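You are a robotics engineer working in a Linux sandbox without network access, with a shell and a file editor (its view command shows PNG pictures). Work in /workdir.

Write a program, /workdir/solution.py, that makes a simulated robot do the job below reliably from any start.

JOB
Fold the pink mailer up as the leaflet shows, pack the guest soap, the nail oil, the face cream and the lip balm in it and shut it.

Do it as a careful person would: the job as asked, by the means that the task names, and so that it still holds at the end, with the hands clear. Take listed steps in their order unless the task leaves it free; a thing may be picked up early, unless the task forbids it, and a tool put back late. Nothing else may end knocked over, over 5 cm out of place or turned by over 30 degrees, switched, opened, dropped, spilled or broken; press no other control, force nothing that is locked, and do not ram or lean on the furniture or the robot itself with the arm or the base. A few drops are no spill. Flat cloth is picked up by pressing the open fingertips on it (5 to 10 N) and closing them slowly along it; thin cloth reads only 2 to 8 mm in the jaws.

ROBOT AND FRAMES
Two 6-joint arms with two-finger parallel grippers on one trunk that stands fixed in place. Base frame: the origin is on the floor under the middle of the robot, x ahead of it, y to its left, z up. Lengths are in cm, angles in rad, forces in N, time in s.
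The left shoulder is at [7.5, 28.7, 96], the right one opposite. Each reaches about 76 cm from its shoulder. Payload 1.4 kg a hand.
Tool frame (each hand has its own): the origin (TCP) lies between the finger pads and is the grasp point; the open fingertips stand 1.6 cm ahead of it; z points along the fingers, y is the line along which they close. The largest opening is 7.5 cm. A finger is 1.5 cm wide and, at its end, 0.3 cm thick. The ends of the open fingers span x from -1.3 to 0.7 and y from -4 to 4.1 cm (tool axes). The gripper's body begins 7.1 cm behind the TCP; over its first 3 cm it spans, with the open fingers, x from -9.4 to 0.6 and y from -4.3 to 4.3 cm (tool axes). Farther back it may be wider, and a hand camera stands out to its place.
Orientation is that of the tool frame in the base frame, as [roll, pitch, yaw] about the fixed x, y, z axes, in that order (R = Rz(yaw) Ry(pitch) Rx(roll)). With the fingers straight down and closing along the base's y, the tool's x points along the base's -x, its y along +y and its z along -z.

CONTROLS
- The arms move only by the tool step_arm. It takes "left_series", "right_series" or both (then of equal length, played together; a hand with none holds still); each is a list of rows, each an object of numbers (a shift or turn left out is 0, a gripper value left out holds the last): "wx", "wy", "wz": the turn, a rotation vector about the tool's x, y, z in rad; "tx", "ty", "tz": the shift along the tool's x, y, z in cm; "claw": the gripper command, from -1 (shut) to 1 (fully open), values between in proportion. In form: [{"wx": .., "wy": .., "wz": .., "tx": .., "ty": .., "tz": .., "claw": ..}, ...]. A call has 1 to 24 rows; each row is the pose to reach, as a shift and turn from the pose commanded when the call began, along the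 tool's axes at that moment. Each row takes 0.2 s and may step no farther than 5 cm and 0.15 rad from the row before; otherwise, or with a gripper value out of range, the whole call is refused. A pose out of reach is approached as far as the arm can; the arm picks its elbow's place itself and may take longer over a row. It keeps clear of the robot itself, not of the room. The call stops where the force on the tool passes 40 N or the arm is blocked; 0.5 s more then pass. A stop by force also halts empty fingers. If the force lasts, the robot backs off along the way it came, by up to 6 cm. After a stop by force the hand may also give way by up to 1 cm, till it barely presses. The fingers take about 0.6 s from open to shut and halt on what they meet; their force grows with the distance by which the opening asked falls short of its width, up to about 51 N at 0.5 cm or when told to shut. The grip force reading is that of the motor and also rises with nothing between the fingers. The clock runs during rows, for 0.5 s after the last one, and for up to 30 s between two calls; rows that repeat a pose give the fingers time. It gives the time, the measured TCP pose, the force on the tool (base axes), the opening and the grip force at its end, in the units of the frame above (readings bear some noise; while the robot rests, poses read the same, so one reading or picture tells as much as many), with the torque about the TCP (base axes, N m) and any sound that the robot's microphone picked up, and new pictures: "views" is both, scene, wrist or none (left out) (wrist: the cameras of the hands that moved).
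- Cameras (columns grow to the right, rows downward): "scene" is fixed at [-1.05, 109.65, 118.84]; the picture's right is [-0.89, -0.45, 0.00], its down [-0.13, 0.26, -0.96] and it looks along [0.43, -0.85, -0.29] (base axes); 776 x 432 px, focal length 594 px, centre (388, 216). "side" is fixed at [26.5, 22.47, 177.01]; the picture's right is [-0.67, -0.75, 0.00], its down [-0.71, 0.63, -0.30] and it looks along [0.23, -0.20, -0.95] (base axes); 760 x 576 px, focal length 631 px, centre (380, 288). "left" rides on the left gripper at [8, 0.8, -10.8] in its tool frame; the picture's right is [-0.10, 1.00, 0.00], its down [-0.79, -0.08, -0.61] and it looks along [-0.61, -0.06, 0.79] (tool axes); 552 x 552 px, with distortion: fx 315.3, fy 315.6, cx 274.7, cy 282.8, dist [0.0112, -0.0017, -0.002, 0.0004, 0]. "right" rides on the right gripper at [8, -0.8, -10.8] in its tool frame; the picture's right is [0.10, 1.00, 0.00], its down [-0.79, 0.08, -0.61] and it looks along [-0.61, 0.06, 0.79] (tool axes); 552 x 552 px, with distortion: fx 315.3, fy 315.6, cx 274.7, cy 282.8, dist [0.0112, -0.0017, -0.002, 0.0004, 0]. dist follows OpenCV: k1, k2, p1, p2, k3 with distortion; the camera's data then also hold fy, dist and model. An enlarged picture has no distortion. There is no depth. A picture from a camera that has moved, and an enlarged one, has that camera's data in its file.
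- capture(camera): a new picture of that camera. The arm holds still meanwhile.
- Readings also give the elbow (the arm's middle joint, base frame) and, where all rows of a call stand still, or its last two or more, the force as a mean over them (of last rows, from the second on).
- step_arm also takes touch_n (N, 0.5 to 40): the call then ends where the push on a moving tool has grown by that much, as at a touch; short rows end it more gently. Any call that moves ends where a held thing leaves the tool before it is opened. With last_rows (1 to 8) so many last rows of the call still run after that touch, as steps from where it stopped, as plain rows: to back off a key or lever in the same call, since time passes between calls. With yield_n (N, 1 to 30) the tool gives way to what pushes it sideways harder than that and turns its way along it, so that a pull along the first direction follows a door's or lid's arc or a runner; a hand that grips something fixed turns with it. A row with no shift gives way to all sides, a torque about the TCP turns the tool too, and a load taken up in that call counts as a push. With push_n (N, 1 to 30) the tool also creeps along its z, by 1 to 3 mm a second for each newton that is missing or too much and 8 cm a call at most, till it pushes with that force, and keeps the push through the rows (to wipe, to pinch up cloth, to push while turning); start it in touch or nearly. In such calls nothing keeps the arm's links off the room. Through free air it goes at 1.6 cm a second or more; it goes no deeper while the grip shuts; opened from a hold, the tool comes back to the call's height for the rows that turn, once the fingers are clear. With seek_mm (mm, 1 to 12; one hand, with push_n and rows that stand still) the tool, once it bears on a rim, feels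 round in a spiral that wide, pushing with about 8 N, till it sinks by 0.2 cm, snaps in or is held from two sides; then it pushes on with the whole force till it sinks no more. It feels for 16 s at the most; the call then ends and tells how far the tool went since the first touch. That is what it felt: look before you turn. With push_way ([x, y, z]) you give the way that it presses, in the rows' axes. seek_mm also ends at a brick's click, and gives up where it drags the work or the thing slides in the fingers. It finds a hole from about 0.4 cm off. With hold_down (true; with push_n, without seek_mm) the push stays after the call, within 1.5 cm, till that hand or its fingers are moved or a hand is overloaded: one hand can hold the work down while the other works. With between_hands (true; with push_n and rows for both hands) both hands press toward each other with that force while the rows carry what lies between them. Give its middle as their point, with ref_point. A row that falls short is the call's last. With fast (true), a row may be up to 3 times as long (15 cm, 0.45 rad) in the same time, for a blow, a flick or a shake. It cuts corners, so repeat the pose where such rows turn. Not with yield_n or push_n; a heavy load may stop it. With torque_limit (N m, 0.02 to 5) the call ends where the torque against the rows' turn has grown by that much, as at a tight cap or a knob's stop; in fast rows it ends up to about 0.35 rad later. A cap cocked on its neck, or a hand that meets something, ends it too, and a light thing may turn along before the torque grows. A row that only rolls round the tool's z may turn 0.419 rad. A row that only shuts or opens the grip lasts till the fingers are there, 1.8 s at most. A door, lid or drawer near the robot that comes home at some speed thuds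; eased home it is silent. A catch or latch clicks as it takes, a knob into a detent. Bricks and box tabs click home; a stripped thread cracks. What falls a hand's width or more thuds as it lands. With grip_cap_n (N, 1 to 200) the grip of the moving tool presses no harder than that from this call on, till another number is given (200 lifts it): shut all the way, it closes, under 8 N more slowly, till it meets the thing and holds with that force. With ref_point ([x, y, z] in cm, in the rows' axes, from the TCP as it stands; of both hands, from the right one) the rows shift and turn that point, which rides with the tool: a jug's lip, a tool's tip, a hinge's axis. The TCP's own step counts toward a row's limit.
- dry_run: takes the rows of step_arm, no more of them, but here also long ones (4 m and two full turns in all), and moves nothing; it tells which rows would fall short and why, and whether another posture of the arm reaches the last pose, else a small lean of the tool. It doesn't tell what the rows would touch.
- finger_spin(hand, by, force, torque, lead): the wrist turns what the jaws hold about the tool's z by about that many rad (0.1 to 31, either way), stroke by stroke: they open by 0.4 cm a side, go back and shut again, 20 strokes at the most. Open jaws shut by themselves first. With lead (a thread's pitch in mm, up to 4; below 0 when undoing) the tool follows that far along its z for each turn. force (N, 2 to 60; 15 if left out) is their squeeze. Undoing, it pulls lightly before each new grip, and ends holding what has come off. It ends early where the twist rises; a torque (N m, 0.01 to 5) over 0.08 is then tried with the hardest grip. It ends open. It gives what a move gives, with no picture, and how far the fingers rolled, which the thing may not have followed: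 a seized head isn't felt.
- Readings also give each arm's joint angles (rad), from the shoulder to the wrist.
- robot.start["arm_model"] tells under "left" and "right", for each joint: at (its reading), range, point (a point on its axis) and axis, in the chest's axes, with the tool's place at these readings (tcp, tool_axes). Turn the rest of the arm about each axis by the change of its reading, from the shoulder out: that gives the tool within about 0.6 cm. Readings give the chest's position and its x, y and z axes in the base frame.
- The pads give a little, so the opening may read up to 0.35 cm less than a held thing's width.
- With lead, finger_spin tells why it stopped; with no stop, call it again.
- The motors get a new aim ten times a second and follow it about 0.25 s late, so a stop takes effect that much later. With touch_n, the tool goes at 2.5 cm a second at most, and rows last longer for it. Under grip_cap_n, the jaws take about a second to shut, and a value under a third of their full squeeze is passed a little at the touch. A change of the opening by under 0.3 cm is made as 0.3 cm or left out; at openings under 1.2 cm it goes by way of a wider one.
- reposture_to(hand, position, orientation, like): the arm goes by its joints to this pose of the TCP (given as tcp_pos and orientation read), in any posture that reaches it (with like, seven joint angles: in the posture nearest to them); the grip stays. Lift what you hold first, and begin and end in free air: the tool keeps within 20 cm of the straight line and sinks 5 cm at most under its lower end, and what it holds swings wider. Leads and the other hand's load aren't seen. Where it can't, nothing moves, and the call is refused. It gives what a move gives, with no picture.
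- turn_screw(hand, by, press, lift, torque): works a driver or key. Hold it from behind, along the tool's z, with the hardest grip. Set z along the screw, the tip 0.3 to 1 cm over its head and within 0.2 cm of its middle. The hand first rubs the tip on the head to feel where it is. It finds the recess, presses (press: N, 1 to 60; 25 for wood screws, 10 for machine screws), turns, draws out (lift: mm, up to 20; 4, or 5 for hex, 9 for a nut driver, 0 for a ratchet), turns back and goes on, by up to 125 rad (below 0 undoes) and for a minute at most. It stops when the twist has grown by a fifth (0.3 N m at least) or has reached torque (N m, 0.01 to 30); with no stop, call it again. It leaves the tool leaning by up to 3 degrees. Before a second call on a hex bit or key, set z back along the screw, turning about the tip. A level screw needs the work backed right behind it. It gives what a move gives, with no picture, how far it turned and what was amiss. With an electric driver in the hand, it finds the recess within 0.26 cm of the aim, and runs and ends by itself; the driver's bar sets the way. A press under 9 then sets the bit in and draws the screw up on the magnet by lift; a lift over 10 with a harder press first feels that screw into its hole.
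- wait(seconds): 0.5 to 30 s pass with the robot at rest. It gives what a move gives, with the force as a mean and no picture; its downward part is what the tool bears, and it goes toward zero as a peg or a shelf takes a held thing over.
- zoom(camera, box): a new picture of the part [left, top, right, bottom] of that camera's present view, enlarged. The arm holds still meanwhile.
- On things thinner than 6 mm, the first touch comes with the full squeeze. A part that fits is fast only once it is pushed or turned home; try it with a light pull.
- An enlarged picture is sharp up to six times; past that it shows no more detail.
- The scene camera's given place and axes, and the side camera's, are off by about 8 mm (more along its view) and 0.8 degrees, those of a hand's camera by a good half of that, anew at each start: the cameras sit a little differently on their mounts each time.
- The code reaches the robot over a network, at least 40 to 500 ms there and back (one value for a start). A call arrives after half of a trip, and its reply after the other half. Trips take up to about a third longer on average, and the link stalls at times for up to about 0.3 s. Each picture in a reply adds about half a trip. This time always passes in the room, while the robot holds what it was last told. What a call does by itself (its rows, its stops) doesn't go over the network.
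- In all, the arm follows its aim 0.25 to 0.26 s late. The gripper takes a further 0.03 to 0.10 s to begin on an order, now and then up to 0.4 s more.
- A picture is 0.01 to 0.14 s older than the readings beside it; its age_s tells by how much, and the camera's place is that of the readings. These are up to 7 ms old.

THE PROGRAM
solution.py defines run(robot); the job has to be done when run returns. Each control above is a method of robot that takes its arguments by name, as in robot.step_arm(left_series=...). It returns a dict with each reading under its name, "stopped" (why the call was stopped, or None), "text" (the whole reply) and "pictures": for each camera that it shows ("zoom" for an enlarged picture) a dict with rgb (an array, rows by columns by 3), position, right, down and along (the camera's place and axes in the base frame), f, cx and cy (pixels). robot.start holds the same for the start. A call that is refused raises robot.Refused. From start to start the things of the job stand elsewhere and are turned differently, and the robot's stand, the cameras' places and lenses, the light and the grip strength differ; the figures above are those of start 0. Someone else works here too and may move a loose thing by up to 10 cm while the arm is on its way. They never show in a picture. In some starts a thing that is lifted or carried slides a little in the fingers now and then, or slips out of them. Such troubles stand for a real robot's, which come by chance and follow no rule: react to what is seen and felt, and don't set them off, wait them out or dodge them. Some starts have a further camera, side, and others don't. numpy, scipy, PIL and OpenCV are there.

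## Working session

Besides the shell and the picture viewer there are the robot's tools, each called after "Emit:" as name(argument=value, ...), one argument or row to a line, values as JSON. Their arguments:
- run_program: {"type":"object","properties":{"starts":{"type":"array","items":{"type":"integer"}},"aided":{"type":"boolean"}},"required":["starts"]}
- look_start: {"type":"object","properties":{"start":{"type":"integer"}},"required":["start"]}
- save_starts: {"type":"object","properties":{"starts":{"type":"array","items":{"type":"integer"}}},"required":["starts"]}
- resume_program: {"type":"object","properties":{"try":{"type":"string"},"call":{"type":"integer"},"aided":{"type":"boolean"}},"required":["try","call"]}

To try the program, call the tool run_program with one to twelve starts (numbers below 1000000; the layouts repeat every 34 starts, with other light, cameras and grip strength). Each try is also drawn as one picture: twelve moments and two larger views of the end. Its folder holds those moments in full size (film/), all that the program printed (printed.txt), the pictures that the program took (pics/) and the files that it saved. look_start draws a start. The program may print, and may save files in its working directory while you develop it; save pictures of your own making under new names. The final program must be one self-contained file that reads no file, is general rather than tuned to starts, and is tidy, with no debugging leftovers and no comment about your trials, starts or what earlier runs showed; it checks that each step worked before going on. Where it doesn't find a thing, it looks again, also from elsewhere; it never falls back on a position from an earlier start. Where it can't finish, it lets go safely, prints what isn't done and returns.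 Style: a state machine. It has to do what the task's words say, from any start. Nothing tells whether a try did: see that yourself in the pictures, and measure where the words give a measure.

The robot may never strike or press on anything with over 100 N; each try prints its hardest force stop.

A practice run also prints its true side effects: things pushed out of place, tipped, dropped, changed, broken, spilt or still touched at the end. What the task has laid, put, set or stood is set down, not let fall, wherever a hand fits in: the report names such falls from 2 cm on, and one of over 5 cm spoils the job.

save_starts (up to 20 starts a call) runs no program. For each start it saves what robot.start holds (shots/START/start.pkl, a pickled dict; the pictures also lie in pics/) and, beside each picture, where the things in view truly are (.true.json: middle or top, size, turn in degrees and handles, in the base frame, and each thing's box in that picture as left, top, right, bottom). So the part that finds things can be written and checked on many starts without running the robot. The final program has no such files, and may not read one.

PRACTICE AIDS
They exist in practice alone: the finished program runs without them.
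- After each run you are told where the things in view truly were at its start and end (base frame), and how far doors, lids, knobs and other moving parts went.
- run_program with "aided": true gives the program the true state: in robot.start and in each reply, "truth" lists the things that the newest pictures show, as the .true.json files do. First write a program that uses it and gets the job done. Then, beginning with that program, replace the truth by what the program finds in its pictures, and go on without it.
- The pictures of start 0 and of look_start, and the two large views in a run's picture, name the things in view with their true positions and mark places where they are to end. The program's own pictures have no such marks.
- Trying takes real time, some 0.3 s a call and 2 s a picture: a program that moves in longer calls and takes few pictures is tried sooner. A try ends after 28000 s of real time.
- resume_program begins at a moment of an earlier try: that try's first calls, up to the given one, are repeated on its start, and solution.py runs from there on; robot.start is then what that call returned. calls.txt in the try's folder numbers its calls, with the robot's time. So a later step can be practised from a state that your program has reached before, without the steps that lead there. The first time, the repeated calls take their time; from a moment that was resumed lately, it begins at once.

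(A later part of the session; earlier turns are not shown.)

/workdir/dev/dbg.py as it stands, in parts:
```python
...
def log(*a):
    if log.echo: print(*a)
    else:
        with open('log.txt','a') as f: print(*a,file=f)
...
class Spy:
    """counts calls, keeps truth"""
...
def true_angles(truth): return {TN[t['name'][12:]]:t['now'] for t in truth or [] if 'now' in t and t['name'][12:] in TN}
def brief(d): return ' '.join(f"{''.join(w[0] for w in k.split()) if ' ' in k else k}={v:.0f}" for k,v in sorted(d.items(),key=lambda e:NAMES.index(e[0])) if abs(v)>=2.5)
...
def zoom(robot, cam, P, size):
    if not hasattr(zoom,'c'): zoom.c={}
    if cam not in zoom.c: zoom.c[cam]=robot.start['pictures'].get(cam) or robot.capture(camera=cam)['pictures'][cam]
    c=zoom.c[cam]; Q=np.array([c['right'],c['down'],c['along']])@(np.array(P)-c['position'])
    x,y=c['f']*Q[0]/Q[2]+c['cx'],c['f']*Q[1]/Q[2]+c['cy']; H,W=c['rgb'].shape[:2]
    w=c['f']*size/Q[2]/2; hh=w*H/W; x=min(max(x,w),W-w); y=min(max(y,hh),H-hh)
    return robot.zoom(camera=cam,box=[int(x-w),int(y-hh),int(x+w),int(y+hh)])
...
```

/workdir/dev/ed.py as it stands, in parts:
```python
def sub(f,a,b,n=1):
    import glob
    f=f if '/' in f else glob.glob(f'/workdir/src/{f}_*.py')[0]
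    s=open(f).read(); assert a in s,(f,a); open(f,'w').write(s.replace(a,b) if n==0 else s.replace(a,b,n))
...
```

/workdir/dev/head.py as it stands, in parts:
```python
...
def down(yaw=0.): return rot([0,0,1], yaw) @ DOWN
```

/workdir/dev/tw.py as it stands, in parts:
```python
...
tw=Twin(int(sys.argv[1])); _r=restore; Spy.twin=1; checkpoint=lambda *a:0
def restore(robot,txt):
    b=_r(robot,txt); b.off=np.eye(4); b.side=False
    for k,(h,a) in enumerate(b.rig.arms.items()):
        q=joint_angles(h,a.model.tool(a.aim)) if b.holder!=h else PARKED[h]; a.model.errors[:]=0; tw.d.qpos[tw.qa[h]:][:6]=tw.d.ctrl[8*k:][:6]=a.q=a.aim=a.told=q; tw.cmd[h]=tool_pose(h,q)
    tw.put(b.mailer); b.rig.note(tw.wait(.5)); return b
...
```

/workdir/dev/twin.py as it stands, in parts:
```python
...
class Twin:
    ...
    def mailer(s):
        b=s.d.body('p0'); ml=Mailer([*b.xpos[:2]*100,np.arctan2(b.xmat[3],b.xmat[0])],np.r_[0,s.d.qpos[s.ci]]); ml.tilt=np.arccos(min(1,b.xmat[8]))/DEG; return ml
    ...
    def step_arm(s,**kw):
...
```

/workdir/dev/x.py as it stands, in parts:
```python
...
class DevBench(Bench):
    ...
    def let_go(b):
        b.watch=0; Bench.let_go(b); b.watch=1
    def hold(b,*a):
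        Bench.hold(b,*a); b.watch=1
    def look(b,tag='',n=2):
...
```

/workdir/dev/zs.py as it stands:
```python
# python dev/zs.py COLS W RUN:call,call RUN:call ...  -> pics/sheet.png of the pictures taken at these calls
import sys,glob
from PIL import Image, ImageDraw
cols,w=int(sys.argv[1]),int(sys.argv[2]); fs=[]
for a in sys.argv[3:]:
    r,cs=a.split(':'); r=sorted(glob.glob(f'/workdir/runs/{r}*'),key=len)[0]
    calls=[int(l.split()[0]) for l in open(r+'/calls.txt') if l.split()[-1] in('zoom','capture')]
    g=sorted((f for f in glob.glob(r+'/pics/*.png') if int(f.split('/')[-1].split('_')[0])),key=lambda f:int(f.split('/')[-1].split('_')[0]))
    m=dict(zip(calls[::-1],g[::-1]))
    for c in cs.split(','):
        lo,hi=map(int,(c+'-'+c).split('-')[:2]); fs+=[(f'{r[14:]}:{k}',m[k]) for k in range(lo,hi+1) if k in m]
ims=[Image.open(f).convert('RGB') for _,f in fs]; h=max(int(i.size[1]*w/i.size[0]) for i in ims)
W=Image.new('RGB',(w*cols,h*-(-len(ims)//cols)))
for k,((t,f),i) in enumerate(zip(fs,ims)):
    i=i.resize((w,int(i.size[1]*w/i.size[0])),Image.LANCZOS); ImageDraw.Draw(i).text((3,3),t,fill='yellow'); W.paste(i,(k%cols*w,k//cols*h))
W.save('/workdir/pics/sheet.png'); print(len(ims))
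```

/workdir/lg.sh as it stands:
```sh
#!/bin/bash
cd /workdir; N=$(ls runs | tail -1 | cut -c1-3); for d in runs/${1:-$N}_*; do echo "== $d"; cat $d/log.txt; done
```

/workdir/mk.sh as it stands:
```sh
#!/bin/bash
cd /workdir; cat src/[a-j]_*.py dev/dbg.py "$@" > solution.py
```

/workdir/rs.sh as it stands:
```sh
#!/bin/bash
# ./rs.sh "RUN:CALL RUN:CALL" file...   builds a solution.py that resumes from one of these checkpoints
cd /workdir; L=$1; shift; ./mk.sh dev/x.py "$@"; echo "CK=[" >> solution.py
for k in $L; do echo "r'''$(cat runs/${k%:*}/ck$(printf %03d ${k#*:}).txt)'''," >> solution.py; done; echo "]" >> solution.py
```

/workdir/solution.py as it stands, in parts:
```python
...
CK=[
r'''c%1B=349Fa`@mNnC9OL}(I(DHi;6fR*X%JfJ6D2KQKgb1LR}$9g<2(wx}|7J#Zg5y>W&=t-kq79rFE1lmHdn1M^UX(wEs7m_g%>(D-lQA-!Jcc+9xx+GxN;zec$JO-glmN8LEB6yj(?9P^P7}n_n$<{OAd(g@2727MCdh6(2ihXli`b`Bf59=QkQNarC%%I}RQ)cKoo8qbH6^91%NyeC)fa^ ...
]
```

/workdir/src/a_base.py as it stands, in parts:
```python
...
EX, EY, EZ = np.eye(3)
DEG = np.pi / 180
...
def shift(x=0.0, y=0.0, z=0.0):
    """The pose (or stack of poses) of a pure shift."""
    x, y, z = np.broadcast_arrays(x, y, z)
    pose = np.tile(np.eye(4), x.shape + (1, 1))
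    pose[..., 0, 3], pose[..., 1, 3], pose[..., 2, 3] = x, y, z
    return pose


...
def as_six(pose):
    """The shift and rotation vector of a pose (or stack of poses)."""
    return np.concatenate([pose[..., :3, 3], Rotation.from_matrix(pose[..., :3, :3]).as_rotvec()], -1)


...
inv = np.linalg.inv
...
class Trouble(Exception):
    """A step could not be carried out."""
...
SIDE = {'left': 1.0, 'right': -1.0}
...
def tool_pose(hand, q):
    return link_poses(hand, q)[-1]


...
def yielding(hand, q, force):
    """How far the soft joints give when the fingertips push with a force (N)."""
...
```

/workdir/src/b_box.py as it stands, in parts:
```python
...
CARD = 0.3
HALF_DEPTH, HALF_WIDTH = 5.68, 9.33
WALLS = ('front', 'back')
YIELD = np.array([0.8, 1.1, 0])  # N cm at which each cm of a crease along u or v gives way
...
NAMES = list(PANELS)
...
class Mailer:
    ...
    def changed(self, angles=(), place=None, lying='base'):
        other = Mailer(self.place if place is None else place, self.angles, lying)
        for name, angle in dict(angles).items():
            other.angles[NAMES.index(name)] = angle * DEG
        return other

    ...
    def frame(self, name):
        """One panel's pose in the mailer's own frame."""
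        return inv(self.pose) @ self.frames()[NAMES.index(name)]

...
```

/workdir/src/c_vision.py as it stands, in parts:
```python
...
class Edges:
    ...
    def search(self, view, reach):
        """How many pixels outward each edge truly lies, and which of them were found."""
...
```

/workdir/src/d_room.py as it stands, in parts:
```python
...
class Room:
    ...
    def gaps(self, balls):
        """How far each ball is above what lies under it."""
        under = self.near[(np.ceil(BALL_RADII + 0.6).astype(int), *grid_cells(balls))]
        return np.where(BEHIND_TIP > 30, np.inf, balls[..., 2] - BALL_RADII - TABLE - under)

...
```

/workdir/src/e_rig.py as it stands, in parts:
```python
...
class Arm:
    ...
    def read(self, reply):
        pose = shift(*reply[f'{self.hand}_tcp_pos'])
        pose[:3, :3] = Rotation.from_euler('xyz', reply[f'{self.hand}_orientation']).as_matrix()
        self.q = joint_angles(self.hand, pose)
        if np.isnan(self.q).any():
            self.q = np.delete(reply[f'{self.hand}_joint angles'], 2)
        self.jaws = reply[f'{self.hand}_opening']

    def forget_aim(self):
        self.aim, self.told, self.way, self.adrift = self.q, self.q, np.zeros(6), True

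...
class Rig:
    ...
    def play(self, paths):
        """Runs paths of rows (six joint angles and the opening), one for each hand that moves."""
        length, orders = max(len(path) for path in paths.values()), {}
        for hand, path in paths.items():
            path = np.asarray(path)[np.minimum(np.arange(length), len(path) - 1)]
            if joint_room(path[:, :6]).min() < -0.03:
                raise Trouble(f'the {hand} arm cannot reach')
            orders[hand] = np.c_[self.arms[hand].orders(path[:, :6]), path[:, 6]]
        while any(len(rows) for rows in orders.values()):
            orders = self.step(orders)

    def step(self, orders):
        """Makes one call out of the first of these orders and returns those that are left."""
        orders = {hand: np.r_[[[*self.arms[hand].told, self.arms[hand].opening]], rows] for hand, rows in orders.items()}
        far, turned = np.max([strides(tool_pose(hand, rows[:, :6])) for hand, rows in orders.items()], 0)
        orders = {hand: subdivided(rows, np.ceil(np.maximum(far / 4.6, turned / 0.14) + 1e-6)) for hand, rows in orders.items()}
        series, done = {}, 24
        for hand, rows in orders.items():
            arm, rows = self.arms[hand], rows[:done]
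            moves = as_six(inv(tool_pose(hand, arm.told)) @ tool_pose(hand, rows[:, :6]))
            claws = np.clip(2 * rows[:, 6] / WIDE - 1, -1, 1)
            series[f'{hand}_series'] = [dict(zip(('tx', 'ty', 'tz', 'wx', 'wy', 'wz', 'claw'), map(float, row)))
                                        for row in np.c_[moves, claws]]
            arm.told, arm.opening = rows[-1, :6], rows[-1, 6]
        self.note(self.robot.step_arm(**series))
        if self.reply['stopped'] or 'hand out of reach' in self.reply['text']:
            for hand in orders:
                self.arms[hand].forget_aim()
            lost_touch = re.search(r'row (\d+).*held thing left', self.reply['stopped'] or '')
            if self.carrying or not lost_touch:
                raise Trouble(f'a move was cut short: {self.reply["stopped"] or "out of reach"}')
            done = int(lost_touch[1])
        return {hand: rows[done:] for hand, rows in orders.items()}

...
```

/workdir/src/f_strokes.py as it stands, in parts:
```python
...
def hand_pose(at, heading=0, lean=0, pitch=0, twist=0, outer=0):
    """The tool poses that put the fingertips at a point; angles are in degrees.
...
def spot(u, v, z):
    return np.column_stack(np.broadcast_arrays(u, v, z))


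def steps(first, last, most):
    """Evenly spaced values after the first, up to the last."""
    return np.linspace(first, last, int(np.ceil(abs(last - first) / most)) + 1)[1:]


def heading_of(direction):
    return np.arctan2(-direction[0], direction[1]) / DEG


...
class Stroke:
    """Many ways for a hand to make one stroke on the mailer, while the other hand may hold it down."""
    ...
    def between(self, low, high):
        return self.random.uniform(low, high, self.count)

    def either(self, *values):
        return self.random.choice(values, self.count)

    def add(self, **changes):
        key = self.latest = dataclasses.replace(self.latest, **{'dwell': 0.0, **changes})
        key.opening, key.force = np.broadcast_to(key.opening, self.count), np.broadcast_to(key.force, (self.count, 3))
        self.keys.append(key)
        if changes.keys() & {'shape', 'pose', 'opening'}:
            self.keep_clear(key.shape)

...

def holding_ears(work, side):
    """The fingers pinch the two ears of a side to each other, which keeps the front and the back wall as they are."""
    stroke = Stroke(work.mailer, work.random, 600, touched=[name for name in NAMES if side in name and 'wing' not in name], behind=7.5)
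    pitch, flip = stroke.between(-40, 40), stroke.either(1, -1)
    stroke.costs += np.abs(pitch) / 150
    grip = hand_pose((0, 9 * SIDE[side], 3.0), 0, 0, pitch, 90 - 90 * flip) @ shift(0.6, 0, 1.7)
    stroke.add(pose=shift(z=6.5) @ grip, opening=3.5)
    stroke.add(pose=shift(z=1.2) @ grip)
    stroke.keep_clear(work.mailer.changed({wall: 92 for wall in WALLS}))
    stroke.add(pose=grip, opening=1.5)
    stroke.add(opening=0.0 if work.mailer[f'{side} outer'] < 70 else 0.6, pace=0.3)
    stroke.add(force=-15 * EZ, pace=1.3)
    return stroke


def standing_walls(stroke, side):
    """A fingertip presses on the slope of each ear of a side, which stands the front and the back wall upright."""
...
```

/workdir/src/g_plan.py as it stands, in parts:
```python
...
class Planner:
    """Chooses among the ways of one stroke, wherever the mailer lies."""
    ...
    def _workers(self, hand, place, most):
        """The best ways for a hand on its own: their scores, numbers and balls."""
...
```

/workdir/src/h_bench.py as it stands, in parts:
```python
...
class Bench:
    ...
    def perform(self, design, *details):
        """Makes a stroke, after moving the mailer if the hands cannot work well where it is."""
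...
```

```bash
cd /workdir; ./lg.sh | grep -v 'track\|CHECK' | cut -c1-220
```

```text
== runs/041_start18
813s  true (36.02 13.00 12.4) front=88 lfe=78 lo=12 lt=26 li=65 rfe=90 rbe=90 ro=90 rt=74 ri=105 | est back=83 lbe=82 lw=16 
     fit (0.10 0.01 0.2) 
   plan left -0.32 [9.2,11.4,12.3] up[-2,0,10] cam[0,-10,0] hold [-0.0,-8.8,6.4] up[0,-3,9] cam[0,-9,-3] 2.5 call 8
      11 r (36.89 13.50 13.1) front=88 back=83 lw=14 rfe=90 rbe=90 ro=90 rt=77 ri=102 err [-0.6 -0.6 -1. ] F [ -0.5   0.  -16.5] jaw 2.46
   [call 12 ] heard: click, click
      14 l (36.90 13.30 13.0) lbe=60 lt=26 li=65 lw=14 rfe=90 rbe=90 ro=90 rt=84 ri=95 err [-0.3  0.  -0.2] F [ 0.2 -0.   0.1] jaw 2.53
      17 l (36.99 13.38 12.7) front=88 back=86 lw=14 rfe=90 rbe=90 ro=90 rt=84 ri=95 err [-0.1 -0.1 -0.3] F [-0.2  0.3  0.9] jaw 2.53
840s  true (36.04 13.03 12.1) front=88 lw=14 rfe=90 rbe=90 ro=90 rt=84 ri=95 | est back=87 lfe=79 lbe=82 lo=12 lt=27 li=67 
     fit (0.08 0.07 0.6) 
   plan left -0.67 [-6.1,6.2,5.2] up[-4,0,9] cam[0,10,0] hold [0.5,-8.8,6.5] up[0,-4,9] cam[0,-9,-4] 2.2 call 21
      24 r (36.93 13.50 13.0) front=88 back=87 lw=14 rfe=90 ro=90 rt=84 ri=95 err [-0.7 -0.8 -1.1] F [ -0.5   0.2 -16.6] jaw 2.14
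      27 l (36.98 13.49 12.8) front=88 lfe=78 lbe=60 lo=11 li=65 rfe=90 ro=90 rt=84 ri=95 err [-0.1  0.1 -0. ] F [ 0.1 -0.2  0.1] jaw 2.53
      30 l (37.00 13.47 12.9) front=88 back=87 lfe=78 li=65 rfe=90 ro=90 rt=84 ri=95 err [ 0.1  0.2 -0. ] F [-0.9 -0.2  0.8] jaw 2.53
861s  true (36.12 13.03 12.3) front=88 back=87 lfe=78 li=65 rfe=90 ro=90 rt=84 ri=95 | est lbe=83 lo=9 lt=27 lw=15 rbe=90 
     fit (0.12 -0.03 0.0) 
   plan left -0.32 [7.8,11.4,12.6] up[0,0,10] cam[0,-10,0] hold [-1.5,-8.8,6.4] up[0,-3,9] cam[0,-9,-3] 4.5 call 34
      38 r (37.01 13.52 12.9) front=88 back=87 rfe=90 rbe=90 ro=90 rt=84 ri=95 err [-0.7 -0.7 -1.1] F [ -0.7  -0.2 -15.9] jaw 4.46
      41 l (36.93 13.56 13.3) front=88 lid=8 lbe=60 lw=20 rfe=90 rbe=90 ro=90 rt=84 ri=95 err [ 1.  -0.1 -0.1] F [-1.7  0.7  1.3] jaw 2.51
      43 l (36.91 13.54 13.6) front=88 lid=9 lbe=60 lw=23 rfe=90 rbe=90 ro=90 rt=84 ri=95 err [ 1.5 -0.1  0.1] F [-2.2  0.6  0.7] jaw 2.51
      46 l (36.91 13.54 13.6) front=88 lw=14 rfe=90 rbe=90 ro=90 rt=84 ri=95 err [-0.1  0.1 -0.3] F [-0.  -0.3  0.8] jaw 2.53
888s  true (35.96 13.14 12.9) front=88 lw=14 rfe=90 rbe=90 ro=90 rt=84 ri=95 | est back=91 lfe=78 lbe=82 lo=4 lt=27 li=66 
     fit (0.13 0.09 0.5) 
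time_s: 888.2
left_tcp_pos: [29.4, 21.45, 97.62]
left_orientation: [-2.604, -0.314, -2.204]
left_wrist_force: [0.3, -0.3, 0.4]
left_torque: [0.03, 0.05, 0.02]
left_opening: 7.45
left_finger_force: 0.0
left_joint angles: [-0.157, -0.246, 0.0, 2.238, 0.944, 0.988, 0.93]
left_elbow: [1.6, 29.31, 121.61]
right_tcp_pos: [36.62, 4.99, 84.81]
right_orientation: [3.135, 0.391, -1.384]
right_wrist_force: [-0.4, -0.2, -1.0]
right_torque: [0.01, -0.04, 0.01]
right_opening: 4.46
right_finger_force: 0.0
right_joint angles: [0.81, 0.714, 0.0, 1.374, 0.826, 1.251, -0.911]
right_elbow: [19.31, -16.0, 115.98]
left joints allow a turn about the tool's z of: [3.316, -1.047]
chest position: [0.01, -0.0, 96.01]
chest axes: [[1.0, 0.0, 0.0], [0.0, 1.0, 0.0], [0.0, 0.0, 1.0]]
```

```bash
cd /workdir
cp dev/f8.py dev/f9.py; cat > dev/f8.py <<'E'
def main(robot):
    robot=Spy(robot)
    def go(tag,rows,**k):
        r=robot.step_arm(right_series=rows,**k); T=zoom(robot,'scene',[41,14,79],60)['truth']
        log(robot.n,tag,brief(true_angles(T)),np.round(r['right_tcp_pos'],2),r['right_wrist_force'],r['right_opening'],r['right_finger_force'],r['stopped'],r.get('heard'))
    q=np.delete(robot.start['right_joint angles'],2)
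    def at(f): return tool_pose('right',q+yielding('right',q,-f*EZ))
    def z(a,b,n): return [dict(zip(('tx','ty','tz','wx','wy','wz'),map(float,as_six(inv(at(a))@at(f))))) for f in np.linspace(a,b,n+1)[1:]]
    def c(o,n=4): return [dict(claw=2*o/7.5-1)]*n
    go('close',c(.9,6))
    go('down',z(0,6,3))
    go('cap',[dict(tx=0)]*3,grip_cap_n=6)
    for f in (6,10,14,18): go('down',z(f,f+4,3))
    go('up',z(22,3,6))
    go('open',c(5),grip_cap_n=200)
    go('up',[dict(tz=-i) for i in range(1,9)])
E
./mk.sh dev/x.py dev/f8.py
```

```text
(no output)
```

Emit:
resume_program(
  try="038_start18",
  call=360,
  aided=true,
)

```text
start 18: the program ran to its end; ended at 801 s after 21 calls; force stops 0; side effects: gift left inner is still touched; picture: runs/042_start18/film.png
truly, at the start (base frame, cm): pink mailer middle [33.6, 25.7, 74.1], turned -81.0 degrees; guest soap middle [31.3, -7.9, 75.6], turned 0.0 degrees; pink mailer inside top [34.0, 25.8, 74.3], turned -81.0 degrees; nail oil middle [39.7, -17.9, 75.8], turned 0.0 degrees; face cream middle [40.0, -7.9, 75.9], turned 0.0 degrees; lip balm middle [31.0, -17.9, 75.4], turned 0.0 degrees; pink mailer right outer wall middle [35.5, 13.6, 74.1], turned to -0.0 degrees (shut 90.0, open 0.0); pink mailer right wall top middle [36.1, 10.4, 74.1], turned to 0.0 degrees (shut 90.0, open 0.0); pink mailer right back ear middle [43.7, 15.7, 74.1], turned to 0.0 degrees (shut 90.0, open 0.0); pink mailer right front ear middle [27.1, 13.0, 74.1], turned to -0.0 degrees (shut 90.0, open 0.0); pink mailer back wall middle [42.1, 27.1, 74.1], turned to -0.0 degrees (shut 90.0, open 0.0); pink mailer front wall middle [25.2, 24.4, 74.1], turned to 0.0 degrees (shut 90.0, open 0.0); gift goods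 board middle [35.5, -12.9, 74.3], turned 0.0 degrees; pink mailer right inner wall middle [36.6, 7.3, 74.1], turned to 0.0 degrees (shut 90.0, open 0.0); pink mailer right lid wing middle [52.1, 18.2, 74.1], turned to 0.0 degrees (shut 90.0, open 0.0); pink mailer lid middle [50.3, 28.4, 74.1], turned to -0.0 degrees (shut 90.0, open 0.0)
truly, at the end (base frame, cm): pink mailer middle [44.1, 13.4, 74.2], turned -93.0 degrees; guest soap middle [31.3, -7.9, 75.6], turned 0.0 degrees; pink mailer inside top [44.5, 13.4, 74.3], turned -93.0 degrees; nail oil middle [39.7, -17.9, 75.8], turned 0.0 degrees; face cream middle [40.0, -7.9, 75.9], turned 0.0 degrees; lip balm middle [31.0, -17.9, 75.4], turned 0.0 degrees; pink mailer left inner wall middle [44.9, 28.7, 77.2], turned to 76.0 degrees (shut 90.0, open 0.0); pink mailer left back ear middle [48.6, 23.4, 77.2], turned to 60.6 degrees (shut 90.0, open 0.0); pink mailer left wall top middle [44.9, 28.8, 74.3], turned to 22.9 degrees (shut 90.0, open 0.0); pink mailer right front ear middle [39.8, 4.4, 77.3], turned to 84.7 degrees (shut 90.0, open 0.0); pink mailer left outer wall middle [44.7, 25.6, 74.1], turned to -0.0 degrees (shut 90.0, open 0.0); pink mailer right inner wall middle [43.5, 3.3, 80.2], turned to 66.1 degrees (shut 90.0, open 0.0); pink mailer left front ear middle [40.9, 22.8, 77.3], turned to 85.1 degrees (shut 90.0, open 0.0); pink mailer left lid wing middle [51.7, 23.3, 85.5], turned to 14.0 degrees (shut 90.0, open 0.0); pink mailer front wall middle [37.9, 13.7, 77.0], turned to 79.2 degrees (shut 90.0, open 0.0); pink mailer right wall top middle [43.4, 0.5, 79.1], turned to 44.5 degrees (shut 90.0, open 0.0)
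truly, parts that move: pink mailer right outer wall turns from 90 (shut) to 0 (open) degrees: -0 at the start, -0 to 90.5 on the way, 87.9 at the end; pink mailer right wall top turns from 90 (shut) to 0 (open) degrees: 0 at the start, 0 to 80.7 on the way, 44.5 at the end; pink mailer right back ear turns from 90 (shut) to 0 (open) degrees: 0 at the start, 0 to 89 on the way, 89 at the end; pink mailer right front ear turns from 90 (shut) to 0 (open) degrees: -0 at the start, -0 to 90 on the way, 84.7 at the end; pink mailer back wall turns from 90 (shut) to 0 (open) degrees: -0 at the start, -0 to -0 on the way, -0 at the end; pink mailer front wall turns from 90 (shut) to 0 (open) degrees: 0 at the start, 0 to 82.9 on the way, 79.2 at the end; pink mailer right inner wall turns from 90 (shut) to 0 (open) degrees: 0 at the start, 0 to 113.3 on the way, 66.1 at the end; pink mailer right lid wing turns from 90 (shut) to 0 (open) degrees: 0 at the start, 0 to 0 on the way, 0 at the end
```

```bash
cd /workdir; ./lg.sh | cut -c1-220; cat src/g_plan.py
```

```text
== runs/042_start18
3 close lfe=85 lbe=60 lo=3 lt=24 li=88 lw=14 rfe=90 ro=90 rt=67 ri=113 [39.22  7.36 78.16] [-0.5, -1.0, 3.6] 0.85 55.8 stopped in row 3 (right hand): the held thing left the tool; the commanded pose is now the measured o
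5 down lfe=85 lbe=60 lo=3 lt=24 li=88 lw=14 rfe=90 ro=90 rt=67 ri=113 [39.07  7.33 77.9 ] [-0.7, -0.9, 4.8] 0.85 56.0 None None
7 cap lfe=85 lbe=60 lo=3 lt=24 li=88 lw=14 rfe=90 ro=90 rt=67 ri=113 [39.08  7.33 77.9 ] [0.9, -1.8, 4.5] 0.85 55.8 None None
9 down lfe=85 lbe=60 lt=25 li=87 lw=14 rfe=90 ro=90 rt=68 ri=112 [38.91  7.21 77.31] [-2.0, -5.4, 7.6] 0.9 56.8 None None
11 down lfe=85 lbe=60 lt=26 li=86 lw=14 rfe=90 ro=90 rt=69 ri=111 [38.81  7.17 76.79] [-0.9, -4.8, 13.2] 0.92 56.6 None None
13 down lfe=85 lbe=60 lt=27 li=85 lw=14 rfe=90 ro=90 rt=69 ri=111 [38.7   7.18 76.66] [-2.3, -4.2, 16.0] 0.92 57.2 None None
15 down lfe=85 lbe=60 lt=27 li=85 lw=14 rfe=90 ro=90 rt=69 ri=111 [38.61  7.15 76.53] [-0.7, -3.1, 21.5] 0.92 56.9 None None
17 up lfe=85 lbe=60 lo=3 lt=27 li=80 lw=14 rfe=90 ro=90 rt=67 ri=113 [39.32  7.39 77.79] [-0.9, -1.0, 1.8] 0.87 56.9 stopped in row 6 (right hand): the held thing left the tool; the commanded pose is now the measured one
19 open front=83 lbe=61 lt=23 li=76 rfe=89 rbe=89 ro=88 rt=56 ri=86 [39.41  7.42 77.79] [1.8, 0.1, 0.2] 5.04 1.1 None None
21 up front=79 lfe=85 lbe=61 lt=23 li=76 lw=14 rfe=85 rt=44 ri=66 [35.75  7.48 83.72] [0.2, -1.1, -0.9] 5.01 0.0 None None


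# ---------------------------------------------------------------- planning

HOLD_TWIST = 13.0  # N cm that a hold bears for each cm between its fingers


def sliding(forces):
    """What is left of pushes on the card after the friction that they cause themselves."""
    level = forces * [1, 1, 0]
    return unit(level) * np.maximum(np.linalg.norm(level, axis=-1) + 0.4 * np.minimum(forces[..., 2], 0), 0)[..., None]


def worth(margins):
    """Rates margins that are scaled so that 1 is plenty; any that is used up rules a choice out."""
    margins = np.nan_to_num(np.array(np.broadcast_arrays(*margins)), nan=-1.0)
    return np.where(margins.min(0) > 0, -(np.maximum(1 - margins, 0)**2).sum(0), -np.inf)


@dataclasses.dataclass
class Plan:
    """A hand and a way for a stroke, and the stroke and way with which the other hand holds the card."""
    score: float
    place: np.ndarray
    hand: str
    way: int
    hold: tuple


class Planner:
    """Chooses among the ways of one stroke, wherever the mailer lies."""

    def __init__(self, rig, stroke):
        self.rig, self.stroke, self.held = rig, stroke, stroke.keys[0].held
        merits = worth([stroke.gaps / 1.2]) - stroke.costs
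        self.ways = np.argsort(-merits)[:min(np.isfinite(merits).sum(), 3000)]
        self.merits = merits[self.ways]
        self.poses, self.openings, self.forces = (
            np.stack([getattr(key, part)[self.ways] for key in stroke.keys], 1) for part in ('pose', 'opening', 'force'))
        self.hold = stroke.holding() if self.held else None

    def room_gaps(self, balls):
        """Gaps to the room and the robot; the fingers may touch the bare table."""
        gaps = self.rig.room.gaps(balls)
        touching = (gaps >= balls[..., 2] - BALL_RADII - TABLE - 0.01) & (gaps > -0.1) & (BEHIND_TIP < 6)
        return np.minimum(np.where(touching, 9.0, gaps).min(-1), body_gap(balls))

    def wrist_gaps(self, balls, place, keys):
        """Gaps between the card and the wrist or forearm, which are given for each of these keys."""
        behind = (BEHIND_TIP >= 20) & (BEHIND_TIP <= 30)
        balls = apply(self.stroke.mailer.pose @ inv(on_table(place)), balls[..., behind, :])
        return np.min([(key.shape.distance(balls[:, k]) - BALL_RADII[behind]).min(1) for k, key in enumerate(keys)], 0) + 0.5

    def _workers(self, hand, place, most):
        """The best ways for a hand on its own: their scores, numbers and balls."""
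        model, count = self.rig.arms[hand].model, len(self.stroke.keys)
        rows = np.arange(len(self.ways))
        for key in (0, -1, count // 3, 2 * count // 3):
            rows = rows[ease(model.joints(on_table(place) @ self.poses[rows, key])) > 0.04]
        rows = rows[:20 * most]
        q = model.joints(on_table(place) @ self.poses[rows])
        told = q + yielding(hand, q, self.forces[rows] @ on_table(place)[:3, :3].T)
        room = np.minimum(ease(q), joint_room(told) + 0.03).min(1)
        good = (room > 0.04) & (np.abs(np.diff(q, axis=1)).max((1, 2)) < 1.5)
        rows, room = rows[good], room[good]
        balls, told = (arm_balls(model, angles[good], self.openings[rows]) for angles in (q, told))
        gaps = np.min([self.room_gaps(balls).min(1), body_gap(told).min(1), self.wrist_gaps(balls, place, self.stroke.keys)], 0)
        scores = worth([room / 0.2, gaps / 1.5]) + self.merits[rows]
        held = [bool(key.held) for key in self.stroke.keys]
        return [(scores[k], rows[k], np.r_[balls[k, held], told[k, held]]) for k in np.argsort(-scores)[:most] if np.isfinite(scores[k])]

    def _holders(self, hand, place, most):
        """Holds that a hand can take on its own: their scores, ways and balls."""
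        model, first, last = self.rig.arms[hand].model, self.hold.keys[0], self.hold.keys[-1]
        ways = np.flatnonzero(self.hold.gaps > 0.3)[:3000]
        above, poses = on_table(place) @ first.pose[ways], on_table(place) @ last.pose[ways]
        room = np.minimum(*(ease(model.joints(ends), 0.6) for ends in (above, shift(z=-3) @ poses)))
        rows = np.flatnonzero((room > 0.02) & (self.rig.room.depth[grid_cells(poses[:, :3, 3])] > 1 + last.opening[ways] / 2))
        rows = rows[np.argsort(-np.minimum(room[rows], 0.2), kind='stable')[:most]]
        ways, q = ways[rows], model.joints(poses[rows])
        told, openings = q + yielding(hand, q, last.force[ways]), last.opening[ways]
        balls, room = arm_balls(model, q, openings), np.fmin(room[rows], joint_room(told))
        keys = self.stroke.keys[::2]
        gaps = np.minimum(self.hold.gaps[ways], self.wrist_gaps(np.repeat(balls[:, None], len(keys), 1), place, keys))
        margins = [room / 0.2, self.room_gaps(balls) / 1.5, gaps / 2.0, (body_gap(arm_balls(model, told, openings)) - 0.5) / 2.5]
        return worth(margins) - self.hold.costs[ways], ways, balls

    def plan(self, place, effort=12):
        """The best plan with the mailer at a place, or None."""
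        best = None
        for hand in SIDE:
            workers = self._workers(hand, place, effort)
            if workers and self.held:
                hold_scores, holds, hold_balls = self._holders(OTHER[hand], place, 25 * effort)
                poses, openings = self.hold.latest.pose[holds], self.hold.latest.opening[holds]
                if not np.isfinite(hold_scores).any():
                    continue
            for score, row, balls in workers:
                hold = None
                if best is not None and score < best.score:
                    break
                if self.held:
                    levers = self.poses[row, :, :3, 3] - poses[:, None, :3, 3]
                    strain = np.abs(np.cross(levers, sliding(self.forces[row]))[..., 2]).max(1) / (HOLD_TWIST * np.maximum(openings, 2))
                    scores = hold_scores + 0.6 * worth([1 - strain])
                    scores[gap_between(hold_balls, balls[len(balls) // 2]) < 1.5] = -np.inf
                    free = np.isfinite(scores)
                    scores[free] += worth([(gap_between(hold_balls[free], balls) - 1.5) / 3])
                    score, hold = score + scores.max(), (self.hold, holds[scores.argmax()])
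                if np.isfinite(score) and (best is None or score > best.score):
                    best = Plan(score, place, hand, self.ways[row], hold)
        return best

    def other_places(self, wanted=8):
        """Plans with the mailer moved to where there is room for it, the best first."""
        mailer, random, room = self.stroke.mailer, self.rig.random, self.rig.room
        places = random.uniform([24, -4, -130 * DEG], [54, 36, 150 * DEG], (5000, 3))
        places = places[room.conflicts(mailer, places, 3, 1.0) == 0]
        costs = (np.abs(places[:, 2] - mailer.place[2]) / 5 + np.abs(places[:, 2] - 20 * DEG) / 8
                 + np.linalg.norm(places[:, :2] - mailer.place[:2], axis=1) / 150
                 + np.linalg.norm(places[:, :2] - [34, 4], axis=1) / 80)
        plans = []
        for k in np.argsort(costs + random.uniform(0, 0.3, len(costs)))[:500]:
            plan = self.plan(places[k], 4)
            if plan is not None:
                plans.append((plan.score - costs[k], plan))
                if sum(plan.score > -0.6 for _, plan in plans) + len(plans) / 5 > wanted:
                    break
        return [plan for _, plan in sorted(plans, key=lambda entry: -entry[0])]
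```

```bash
cd /workdir && grep -h "held thing" runs/*/log.txt runs/*/printed.txt | sed 's/.*stopped in/stopped in/' | sort | uniq -c | cut -c1-400; grep -c . runs/042_start18/calls.txt; ls runs/042_start18; python dev/zs.py 3 520 042_start18:363,367,375 040_start18:363,367,375 
```

```text
      1 stopped in row 3 (left hand): the held thing left the tool; the commanded pose is now the measured one
      1 stopped in row 3 (right hand): the held thing left the tool; the commanded pose is now the measured one
      1 stopped in row 3 (right hand): the held thing left the tool; the commanded pose is now the measured one None
      1 stopped in row 4 (left hand): the held thing left the tool; the commanded pose is now the measured one
      1 stopped in row 6 (right hand): the held thing left the tool; the commanded pose is now the measured one None
381
calls.txt
film
film.png
log.txt
pics
printed.txt
solution.py
6
```

```bash
cd /workdir
cat dev/ed.py; cat > /tmp/e.py <<'E'
import sys; sys.path.insert(0,'dev'); from ed import *
s=open('src/f_strokes.py').read()
s=s[:s.index('def holding_ears')]+'''def standing_walls(stroke, side, twist):
    """The back and the front wall are drawn upright by their ears on one side."""
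    shape, s = stroke.mailer, SIDE[side]
    for wall, end, pitches in (('back', 1, (25, 55)), ('front', -1, (10, 40))):
        ear = f'{side} {wall} ear'
        upright = shape.changed({wall: 93, ear: 90})
        grip = hand_pose((1.8 * end, 9 * s, 2.6), heading_of(s * EY), 0, -s * stroke.between(*pitches), twist)
        first = shape.frame(ear) @ inv(upright.frame(ear)) @ grip
        stroke.add(shape=shape, pose=shift(z=3.5) @ first, opening=3.0, touched=[f'{side} {each} ear' for each in WALLS], behind=7.5)
        stroke.add(pose=first)
        stroke.add(opening=0.0, dwell=0.1)
        stroke.add(shape=upright, pose=grip, force=-5 * EZ, pace=0.7, dwell=2)
        stroke.add(force=0.0, opening=3.0, pace=1.0)
        stroke.add(pose=shift(z=4.5) @ grip)
        shape = upright


def rolling_side(mailer, random, side):
    """The inner finger pushes a side flap up and over the ears; both close on the double wall and draw its tabs down."""
    names, s = [f'{side} {part}' for part in FLAP], SIDE[side]
    upright = mailer.changed({wall: 90 for wall in WALLS})
    stroke = Stroke(mailer, random, 3000)
    u, pitch, twist, slant = stroke.between(-1, 1.5), -s * stroke.between(5, 45), stroke.either(0, 180), stroke.between(15, 40)
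    standing_walls(stroke, side, twist)

    def move(angles, push, opening=5.0, offset=0j, **changes):
        shape, rise = upright.changed(zip(names, angles)), sum(angles)
        lean = slant * np.interp(rise, [100, 220], [1, 0])
        edge = shape.frame(names[2]) @ [0, s * 21.37, -CARD / 2, 1]
        tip = complex(s * edge[1], edge[2]) + offset - 1.3 * np.exp(1j * np.maximum(90 - lean, rise) * DEG)
        force = 1j * push * np.exp(1j * rise * DEG)
        pose = hand_pose(spot(u, s * tip.real, tip.imag), heading_of(s * EY), lean, pitch, twist, -opening / 2 - np.interp(rise, [150, 190], [0.3, 0]))
        stroke.add(shape=shape, pose=pose, opening=opening, force=[0, s * force.real, force.imag], **changes)

    start = np.array([mailer[name] for name in names])
    move(start, 0, 0, -3 + 4j, touched=names, behind=4.5, pace=1.6)
    move(start, 0, 0, 2.5 + 4j)
    move(start, 0, 0, 2.0, pace=1.0)
    for now in np.r_[start[0], steps(start[0], 90, 15)]:
        move((now, *start[1:] + 5 * (now > start[0])), 0.8, np.interp(now, [45, 90], [0, 5]), pace=0.8)
    move((91, 22, 8), 1.6, pace=0.7, steered=True)
    move((91, 45, 12), 1.8)
    move((90, 70, 16), 2.0)
    move((89, 82, 30), 2.0)
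    move((89, 85, 50), 2.2)
    move((90, 82, 72), 2.5)
    move((90, 78, 87), 2.5, 2.8)
    move((90, 68, 112), 0, 0.9, touched=[name for name in NAMES if side in name])
    stroke.add(shape=upright.changed(zip(names, (90, 80, 100))), force=-18 * EZ, pace=1.0, dwell=1)
    stroke.add(force=-3 * EZ)
    move((90, 80, 100), 0, 4.0, 0.4j, steered=False)
    move((90, 80, 100), 0, 4.0, 7j)
    return stroke


def pressing_ridge(mailer, random, side):
    """The fingertips press on top of a rolled wall till its tabs click home."""
    stroke = Stroke(mailer, random, 800, touched=[name for name in NAMES if side in name and 'wing' not in name], behind=4, held=0)
    u, heading, pitch = stroke.between(-2, 1), stroke.either(-90, 90), stroke.between(-25, 25)
    stroke.costs += np.abs(pitch) / 60
    above, on = (hand_pose(spot(u, 8.8 * SIDE[side], height), heading, 0, pitch) for height in (9.0, 6.25))
    stroke.add(pose=above, opening=2.5)
    stroke.add(pose=on, pace=0.7)
    stroke.add(force=-22 * EZ, pace=1.0, dwell=1)
    stroke.add(force=0.0)
    stroke.add(pose=above)
    return stroke
'''
open('src/f_strokes.py','w').write(s)
sub('b',"WALLS = ('front', 'back')","WALLS, FLAP = ('front', 'back'), ('outer', 'top', 'inner')")
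sub('e','''            orders[hand] = np.c_[self.arms[hand].orders(path[:, :6]), path[:, 6]]
''','''            orders[hand] = np.c_[self.arms[hand].orders(path[:, :6]), path[:, 6]]
        orders = {hand: orders.get(hand, np.tile([*arm.told, arm.opening], (length, 1))) for hand, arm in self.arms.items()}
''')
sub('e','''            series[f'{hand}_series'] = [dict(zip(('tx', 'ty', 'tz', 'wx', 'wy', 'wz', 'claw'), map(float, row)))
                                        for row in np.c_[moves, claws]]
''','''            series[f'{hand}_series'] = [dict(zip(('tx', 'ty', 'tz', 'wx', 'wy', 'wz', 'claw'), map(float, row)))
                                        for row in np.c_[moves, claws]]
''')
sub('e','''            for hand in orders:
                self.arms[hand].forget_aim()
            lost_touch = re.search(r'row (\\d+).*held thing left', self.reply['stopped'] or '')
            if self.carrying or not lost_touch:
                raise Trouble(f'a move was cut short: {self.reply["stopped"] or "out of reach"}')
            done = int(lost_touch[1])
''','''            lost_touch = re.search(r'row (\\d+).*held thing left', self.reply['stopped'] or '')
            if self.carrying or not lost_touch:
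                for arm in self.arms.values():
                    arm.forget_aim()
                raise Trouble(f'a move was cut short: {self.reply["stopped"] or "out of reach"}')
            done = int(lost_touch[1]) - 1
            for arm in self.arms.values():
                arm.told = arm.q
''')
E
python /tmp/e.py; cat > dev/f7.py <<'E'
def main(robot):
    b=restore(robot,CK)
    for d in (rolling_side,pressing_ridge):
      for s in SIDE:
        try: b.perform(d,s)
        except Trouble as t: log('TROUBLE',t)
        b.let_go(); b.look(n=1)
E
./rs.sh "037_start18:284" dev/f7.py; cat dev/tw.py; timeout 500 python dev/tw.py 18 2>&1 | grep -v 'CHECK\|  fit' | cut -c1-200 | tail -60
```

```text
def sub(f,a,b,n=1):
    import glob
    f=f if '/' in f else glob.glob(f'/workdir/src/{f}_*.py')[0]
    s=open(f).read(); assert a in s,(f,a); open(f,'w').write(s.replace(a,b) if n==0 else s.replace(a,b,n))
def block(f,head,new):
    """replace the def/class that starts with head"""
    import glob,re
    f=f if '/' in f else glob.glob(f'/workdir/src/{f}_*.py')[0]
    L=open(f).read().split('\n'); i=[k for k,l in enumerate(L) if l.lstrip().startswith(head)]; assert len(i)==1,(f,head,i); i=i[0]
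    ind=len(L[i])-len(L[i].lstrip()); j=i+1
    while j<len(L) and (not L[j].strip() or len(L[j])-len(L[j].lstrip())>ind): j+=1
    while not L[j-1].strip(): j-=1
    if not new:
        while j<len(L) and not L[j].strip(): j+=1
    open(f,'w').write('\n'.join(L[:i]+(new.strip('\n').split('\n') if new else [])+L[j:]))
# run the current solution.py (a resume program) on the twin: python dev/tw.py LAYOUT
exec(open('/workdir/solution.py').read()); import sys,os,glob; exec(open('/workdir/dev/twin.py').read()); log.echo=True; os.chdir('/tmp')
tw=Twin(int(sys.argv[1])); _r=restore; Spy.twin=1; checkpoint=lambda *a:0
def restore(robot,txt):
    b=_r(robot,txt); b.off=np.eye(4); b.side=False
    for k,(h,a) in enumerate(b.rig.arms.items()):
        q=joint_angles(h,a.model.tool(a.aim)) if b.holder!=h else PARKED[h]; a.model.errors[:]=0; tw.d.qpos[tw.qa[h]:][:6]=tw.d.ctrl[8*k:][:6]=a.q=a.aim=a.told=q; tw.cmd[h]=tool_pose(h,q)
    tw.put(b.mailer); b.rig.note(tw.wait(.5)); return b
try: main(tw)
finally: tw.save(4,20)
      4 l (34.97 23.98 -8.5) front=74 back=68 lfe=85 lbe=81 lo=26 lw=14 rfe=84 rbe=85 ro=28 err [ 0. -0.  0.] F [ 0.1  0.2 -0.2] jaw 0.28
      6 l (44.39 14.30 -24.3) front=73 back=53 lfe=85 lbe=81 lo=25 lw=14 rfe=84 rbe=85 ro=27 err [-0.1  0.1  0.1] F [ 0.3 -0.  -0.1] jaw 0.28
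      8 l (44.38 14.31 -24.3) front=73 back=53 lfe=85 lbe=81 lo=25 lw=14 rfe=84 rbe=85 ro=27 err [ 0.  -0.   0.1] F [ 0.1  0.1 -0. ] jaw 3.5
      10 l (44.38 14.31 -24.3) front=73 back=53 lfe=85 lbe=81 lo=25 lw=14 rfe=84 rbe=85 ro=27 err [ 0.  0. -0.] F [-0.1 -0.1  0. ] jaw 3.5
16s  true (44.38 14.31 -24.3) front=73 back=53 lfe=85 lbe=81 lo=25 lw=14 rfe=84 rbe=85 ro=27 | est  
      19 l (44.41 14.28 -24.4) front=73 back=54 lfe=84 lbe=81 lo=25 lw=14 rfe=84 rbe=85 ro=26 err [0.  0.  0.1] F [ 0.1 -0.1 -0.3] jaw 0.28
      21 l (42.63 18.55 -25.4) front=72 back=53 lfe=84 lbe=81 lo=25 lw=14 rfe=84 rbe=85 ro=26 err [ 0.  -0.  -0.1] F [-0.3  0.2  0.4] jaw 0.28
      23 l (42.63 18.55 -25.4) front=72 back=53 lfe=84 lbe=81 lo=25 lw=14 rfe=84 rbe=85 ro=26 err [ 0.1 -0.   0.1] F [ 0.3 -0.1 -0.9] jaw 3.5
      25 l (42.63 18.55 -25.4) front=72 back=53 lfe=84 lbe=81 lo=25 lw=14 rfe=84 rbe=85 ro=26 err [ 0.  -0.  -0.1] F [-0.1  0.1  0.3] jaw 3.5
34s  true (42.63 18.55 -25.4) front=72 back=53 lfe=84 lbe=81 lo=25 lw=14 rfe=84 rbe=85 ro=26 | est  
      33 l (42.69 18.51 -25.5) front=72 back=54 lfe=84 lbe=80 lo=25 lw=14 rfe=84 rbe=85 ro=26 err [0.  0.  0.1] F [ 0.3  0.1 -0.8] jaw 0.28
      35 l (47.76 15.71 6.4) front=70 back=55 lfe=84 lbe=80 lo=25 lw=14 rfe=84 rbe=85 ro=26 err [ 0.1 -0.1  0.1] F [ 0.1  0.2 -0.6] jaw 0.28
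      37 l (47.75 15.71 6.3) front=70 back=55 lfe=84 lbe=80 lo=25 lw=13 rfe=84 rbe=85 ro=26 err [ 0.  -0.1  0.1] F [ 0.2  0.1 -0.7] jaw 3.5
      39 l (47.75 15.71 6.3) front=70 back=55 lfe=84 lbe=80 lo=25 lw=13 rfe=84 rbe=85 ro=26 err [ 0. -0. -0.] F [-0.1 -0.   0. ] jaw 3.5
51s  true (47.75 15.71 6.3) front=70 back=55 lfe=84 lbe=80 lo=25 lw=13 rfe=84 rbe=85 ro=26 | est  
TROUBLE the hands cannot get at the mailer
54s  true (47.75 15.71 6.3) front=70 back=55 lfe=84 lbe=80 lo=25 lw=13 rfe=84 rbe=85 ro=26 | est  
TROUBLE the hands cannot get at the mailer
54s  true (47.75 15.71 6.3) front=70 back=55 lfe=84 lbe=80 lo=25 lw=13 rfe=84 rbe=85 ro=26 | est  
   plan left -0.00 [-1.8,8.8,6.3] up[0,0,10] cam[0,-10,0] call 50
      54 l (46.98 19.75 8.0) front=59 back=58 lfe=72 lbe=80 lo=61 lw=13 rfe=84 rbe=84 ro=27 err [-2.3  4.7 -4.1] F [-1.9 -4.7 -8.5] jaw 2.49
TROUBLE the left hand has lost the card
69s  true (45.83 15.60 -2.0) front=62 back=58 lfe=65 lbe=80 lo=33 lw=13 rfe=84 rbe=84 ro=25 | est  
   plan left -0.00 [-1.3,-8.8,6.3] up[0,0,10] cam[0,10,0] call 58
      62 l (45.85 15.57 -2.2) front=55 back=57 lfe=65 lbe=80 lo=33 lw=13 rfe=31 rbe=84 ro=20 err [-3.   0.4 -5.7] F [-0.6  0.5 -5.7] jaw 2.5
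TROUBLE the left hand has lost the card
83s  true (45.53 15.27 -1.7) front=56 back=57 lfe=65 lbe=80 lo=33 lw=13 rfe=64 rbe=84 ro=24 | est  
```

```bash
cd /workdir && cat dev/t0.py; cat > dev/ck.py <<'E'
# exec this after ./rs.sh: gives tw,b on the twin
exec(open('/workdir/dev/tw.py').read().split('try: main')[0].replace('int(sys.argv[1])','LAYOUT'))
b=restore(tw,CK)
def survive(design,m,*a):
    add=Stroke.add; out=[]
    def add2(s,**k): add(s,**k); out.append(int((s.gaps>0).sum()))
    Stroke.add=add2; st=design(m,b.rig.random,*a); Stroke.add=add; print(design.__name__,out,'best gap',st.gaps.max().round(2)); return st
E
cat > /tmp/a.py <<'E'
LAYOUT=18; exec(open('/workdir/dev/ck.py').read())
for s in SIDE:
    st=survive(rolling_side,b.mailer,s); P=Planner(b.rig,st); print(len(P.ways),(P.hold.gaps>.3).sum())
    for h in SIDE: print(h,[round(w[0],2) for w in P._workers(h,np.array([38,15,0.]),6)])
E
timeout 300 python /tmp/a.py
```

```text
exec(open('/workdir/dev/off.py').read()); exec(open('/workdir/dev/twin.py').read())
def fmap(rig,st,places=((34,8),(40,8),(46,8),(40,18),(46,25)),yaws=range(-120,150,20)):
    t=time.time(); P=Planner(rig,st); print('ways',(st.gaps>0).sum(),'/',st.count,'holds',len(P.holds[0]) if P.holds else 0,f'{time.time()-t:.1f}s'); t=time.time()
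    print('        ',' '.join(f'{y:5d}' for y in yaws))
    for x,y in places:
        ps=[P.plan(np.array([x,y,a*DEG]),4) for a in yaws]; print(f'{x:3d} {y:3d} ',' '.join('    -' if p is None else f'{p.hand[0]}{-p.score:4.2f}' for p in ps))
    print(f'{time.time()-t:.1f}s')
def bench_for(n,angles={},place=None):
    tw,rig=twin_rig(n); b=Bench(rig); tw.put(tw.mailer().changed(angles,None if place is None else np.array(place)*[1,1,DEG])); tw.wait(1); b.mailer=tw.mailer()
    def look(*a): b.mailer=tw.mailer(); tw.say()
    b.look=look; mk=b.make
    def make(st,p): print(plan_text(st,p)); b.before(); mk(st,p)
    b.make=make; b.before=lambda:0
    for h in SIDE: rig.travel(h,PARKED[h])
    return tw,rig,b
rolling_side [2673, 1448, 1428, 324, 324, 324, 324, 324, 324, 166, 145, 145, 145, 145, 145, 145, 145, 145, 145, 145, 141, 106, 68, 58, 43, 43, 39, 39, 39, 39, 39, 39, 39] best gap 0.46
39 2
left []
right []
rolling_side [2733, 1816, 1806, 671, 671, 671, 671, 671, 671, 487, 487, 472, 472, 472, 472, 472, 472, 472, 472, 472, 471, 345, 206, 206, 205, 203, 203, 203, 203, 203, 203, 203, 203] best gap 0.59
203 6
left [np.float64(-0.51), np.float64(-0.54), np.float64(-0.57), np.float64(-0.57), np.float64(-0.59), np.float64(-0.63)]
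right [np.float64(-0.28), np.float64(-0.34), np.float64(-0.35), np.float64(-0.35), np.float64(-0.35), np.float64(-0.36)]
```

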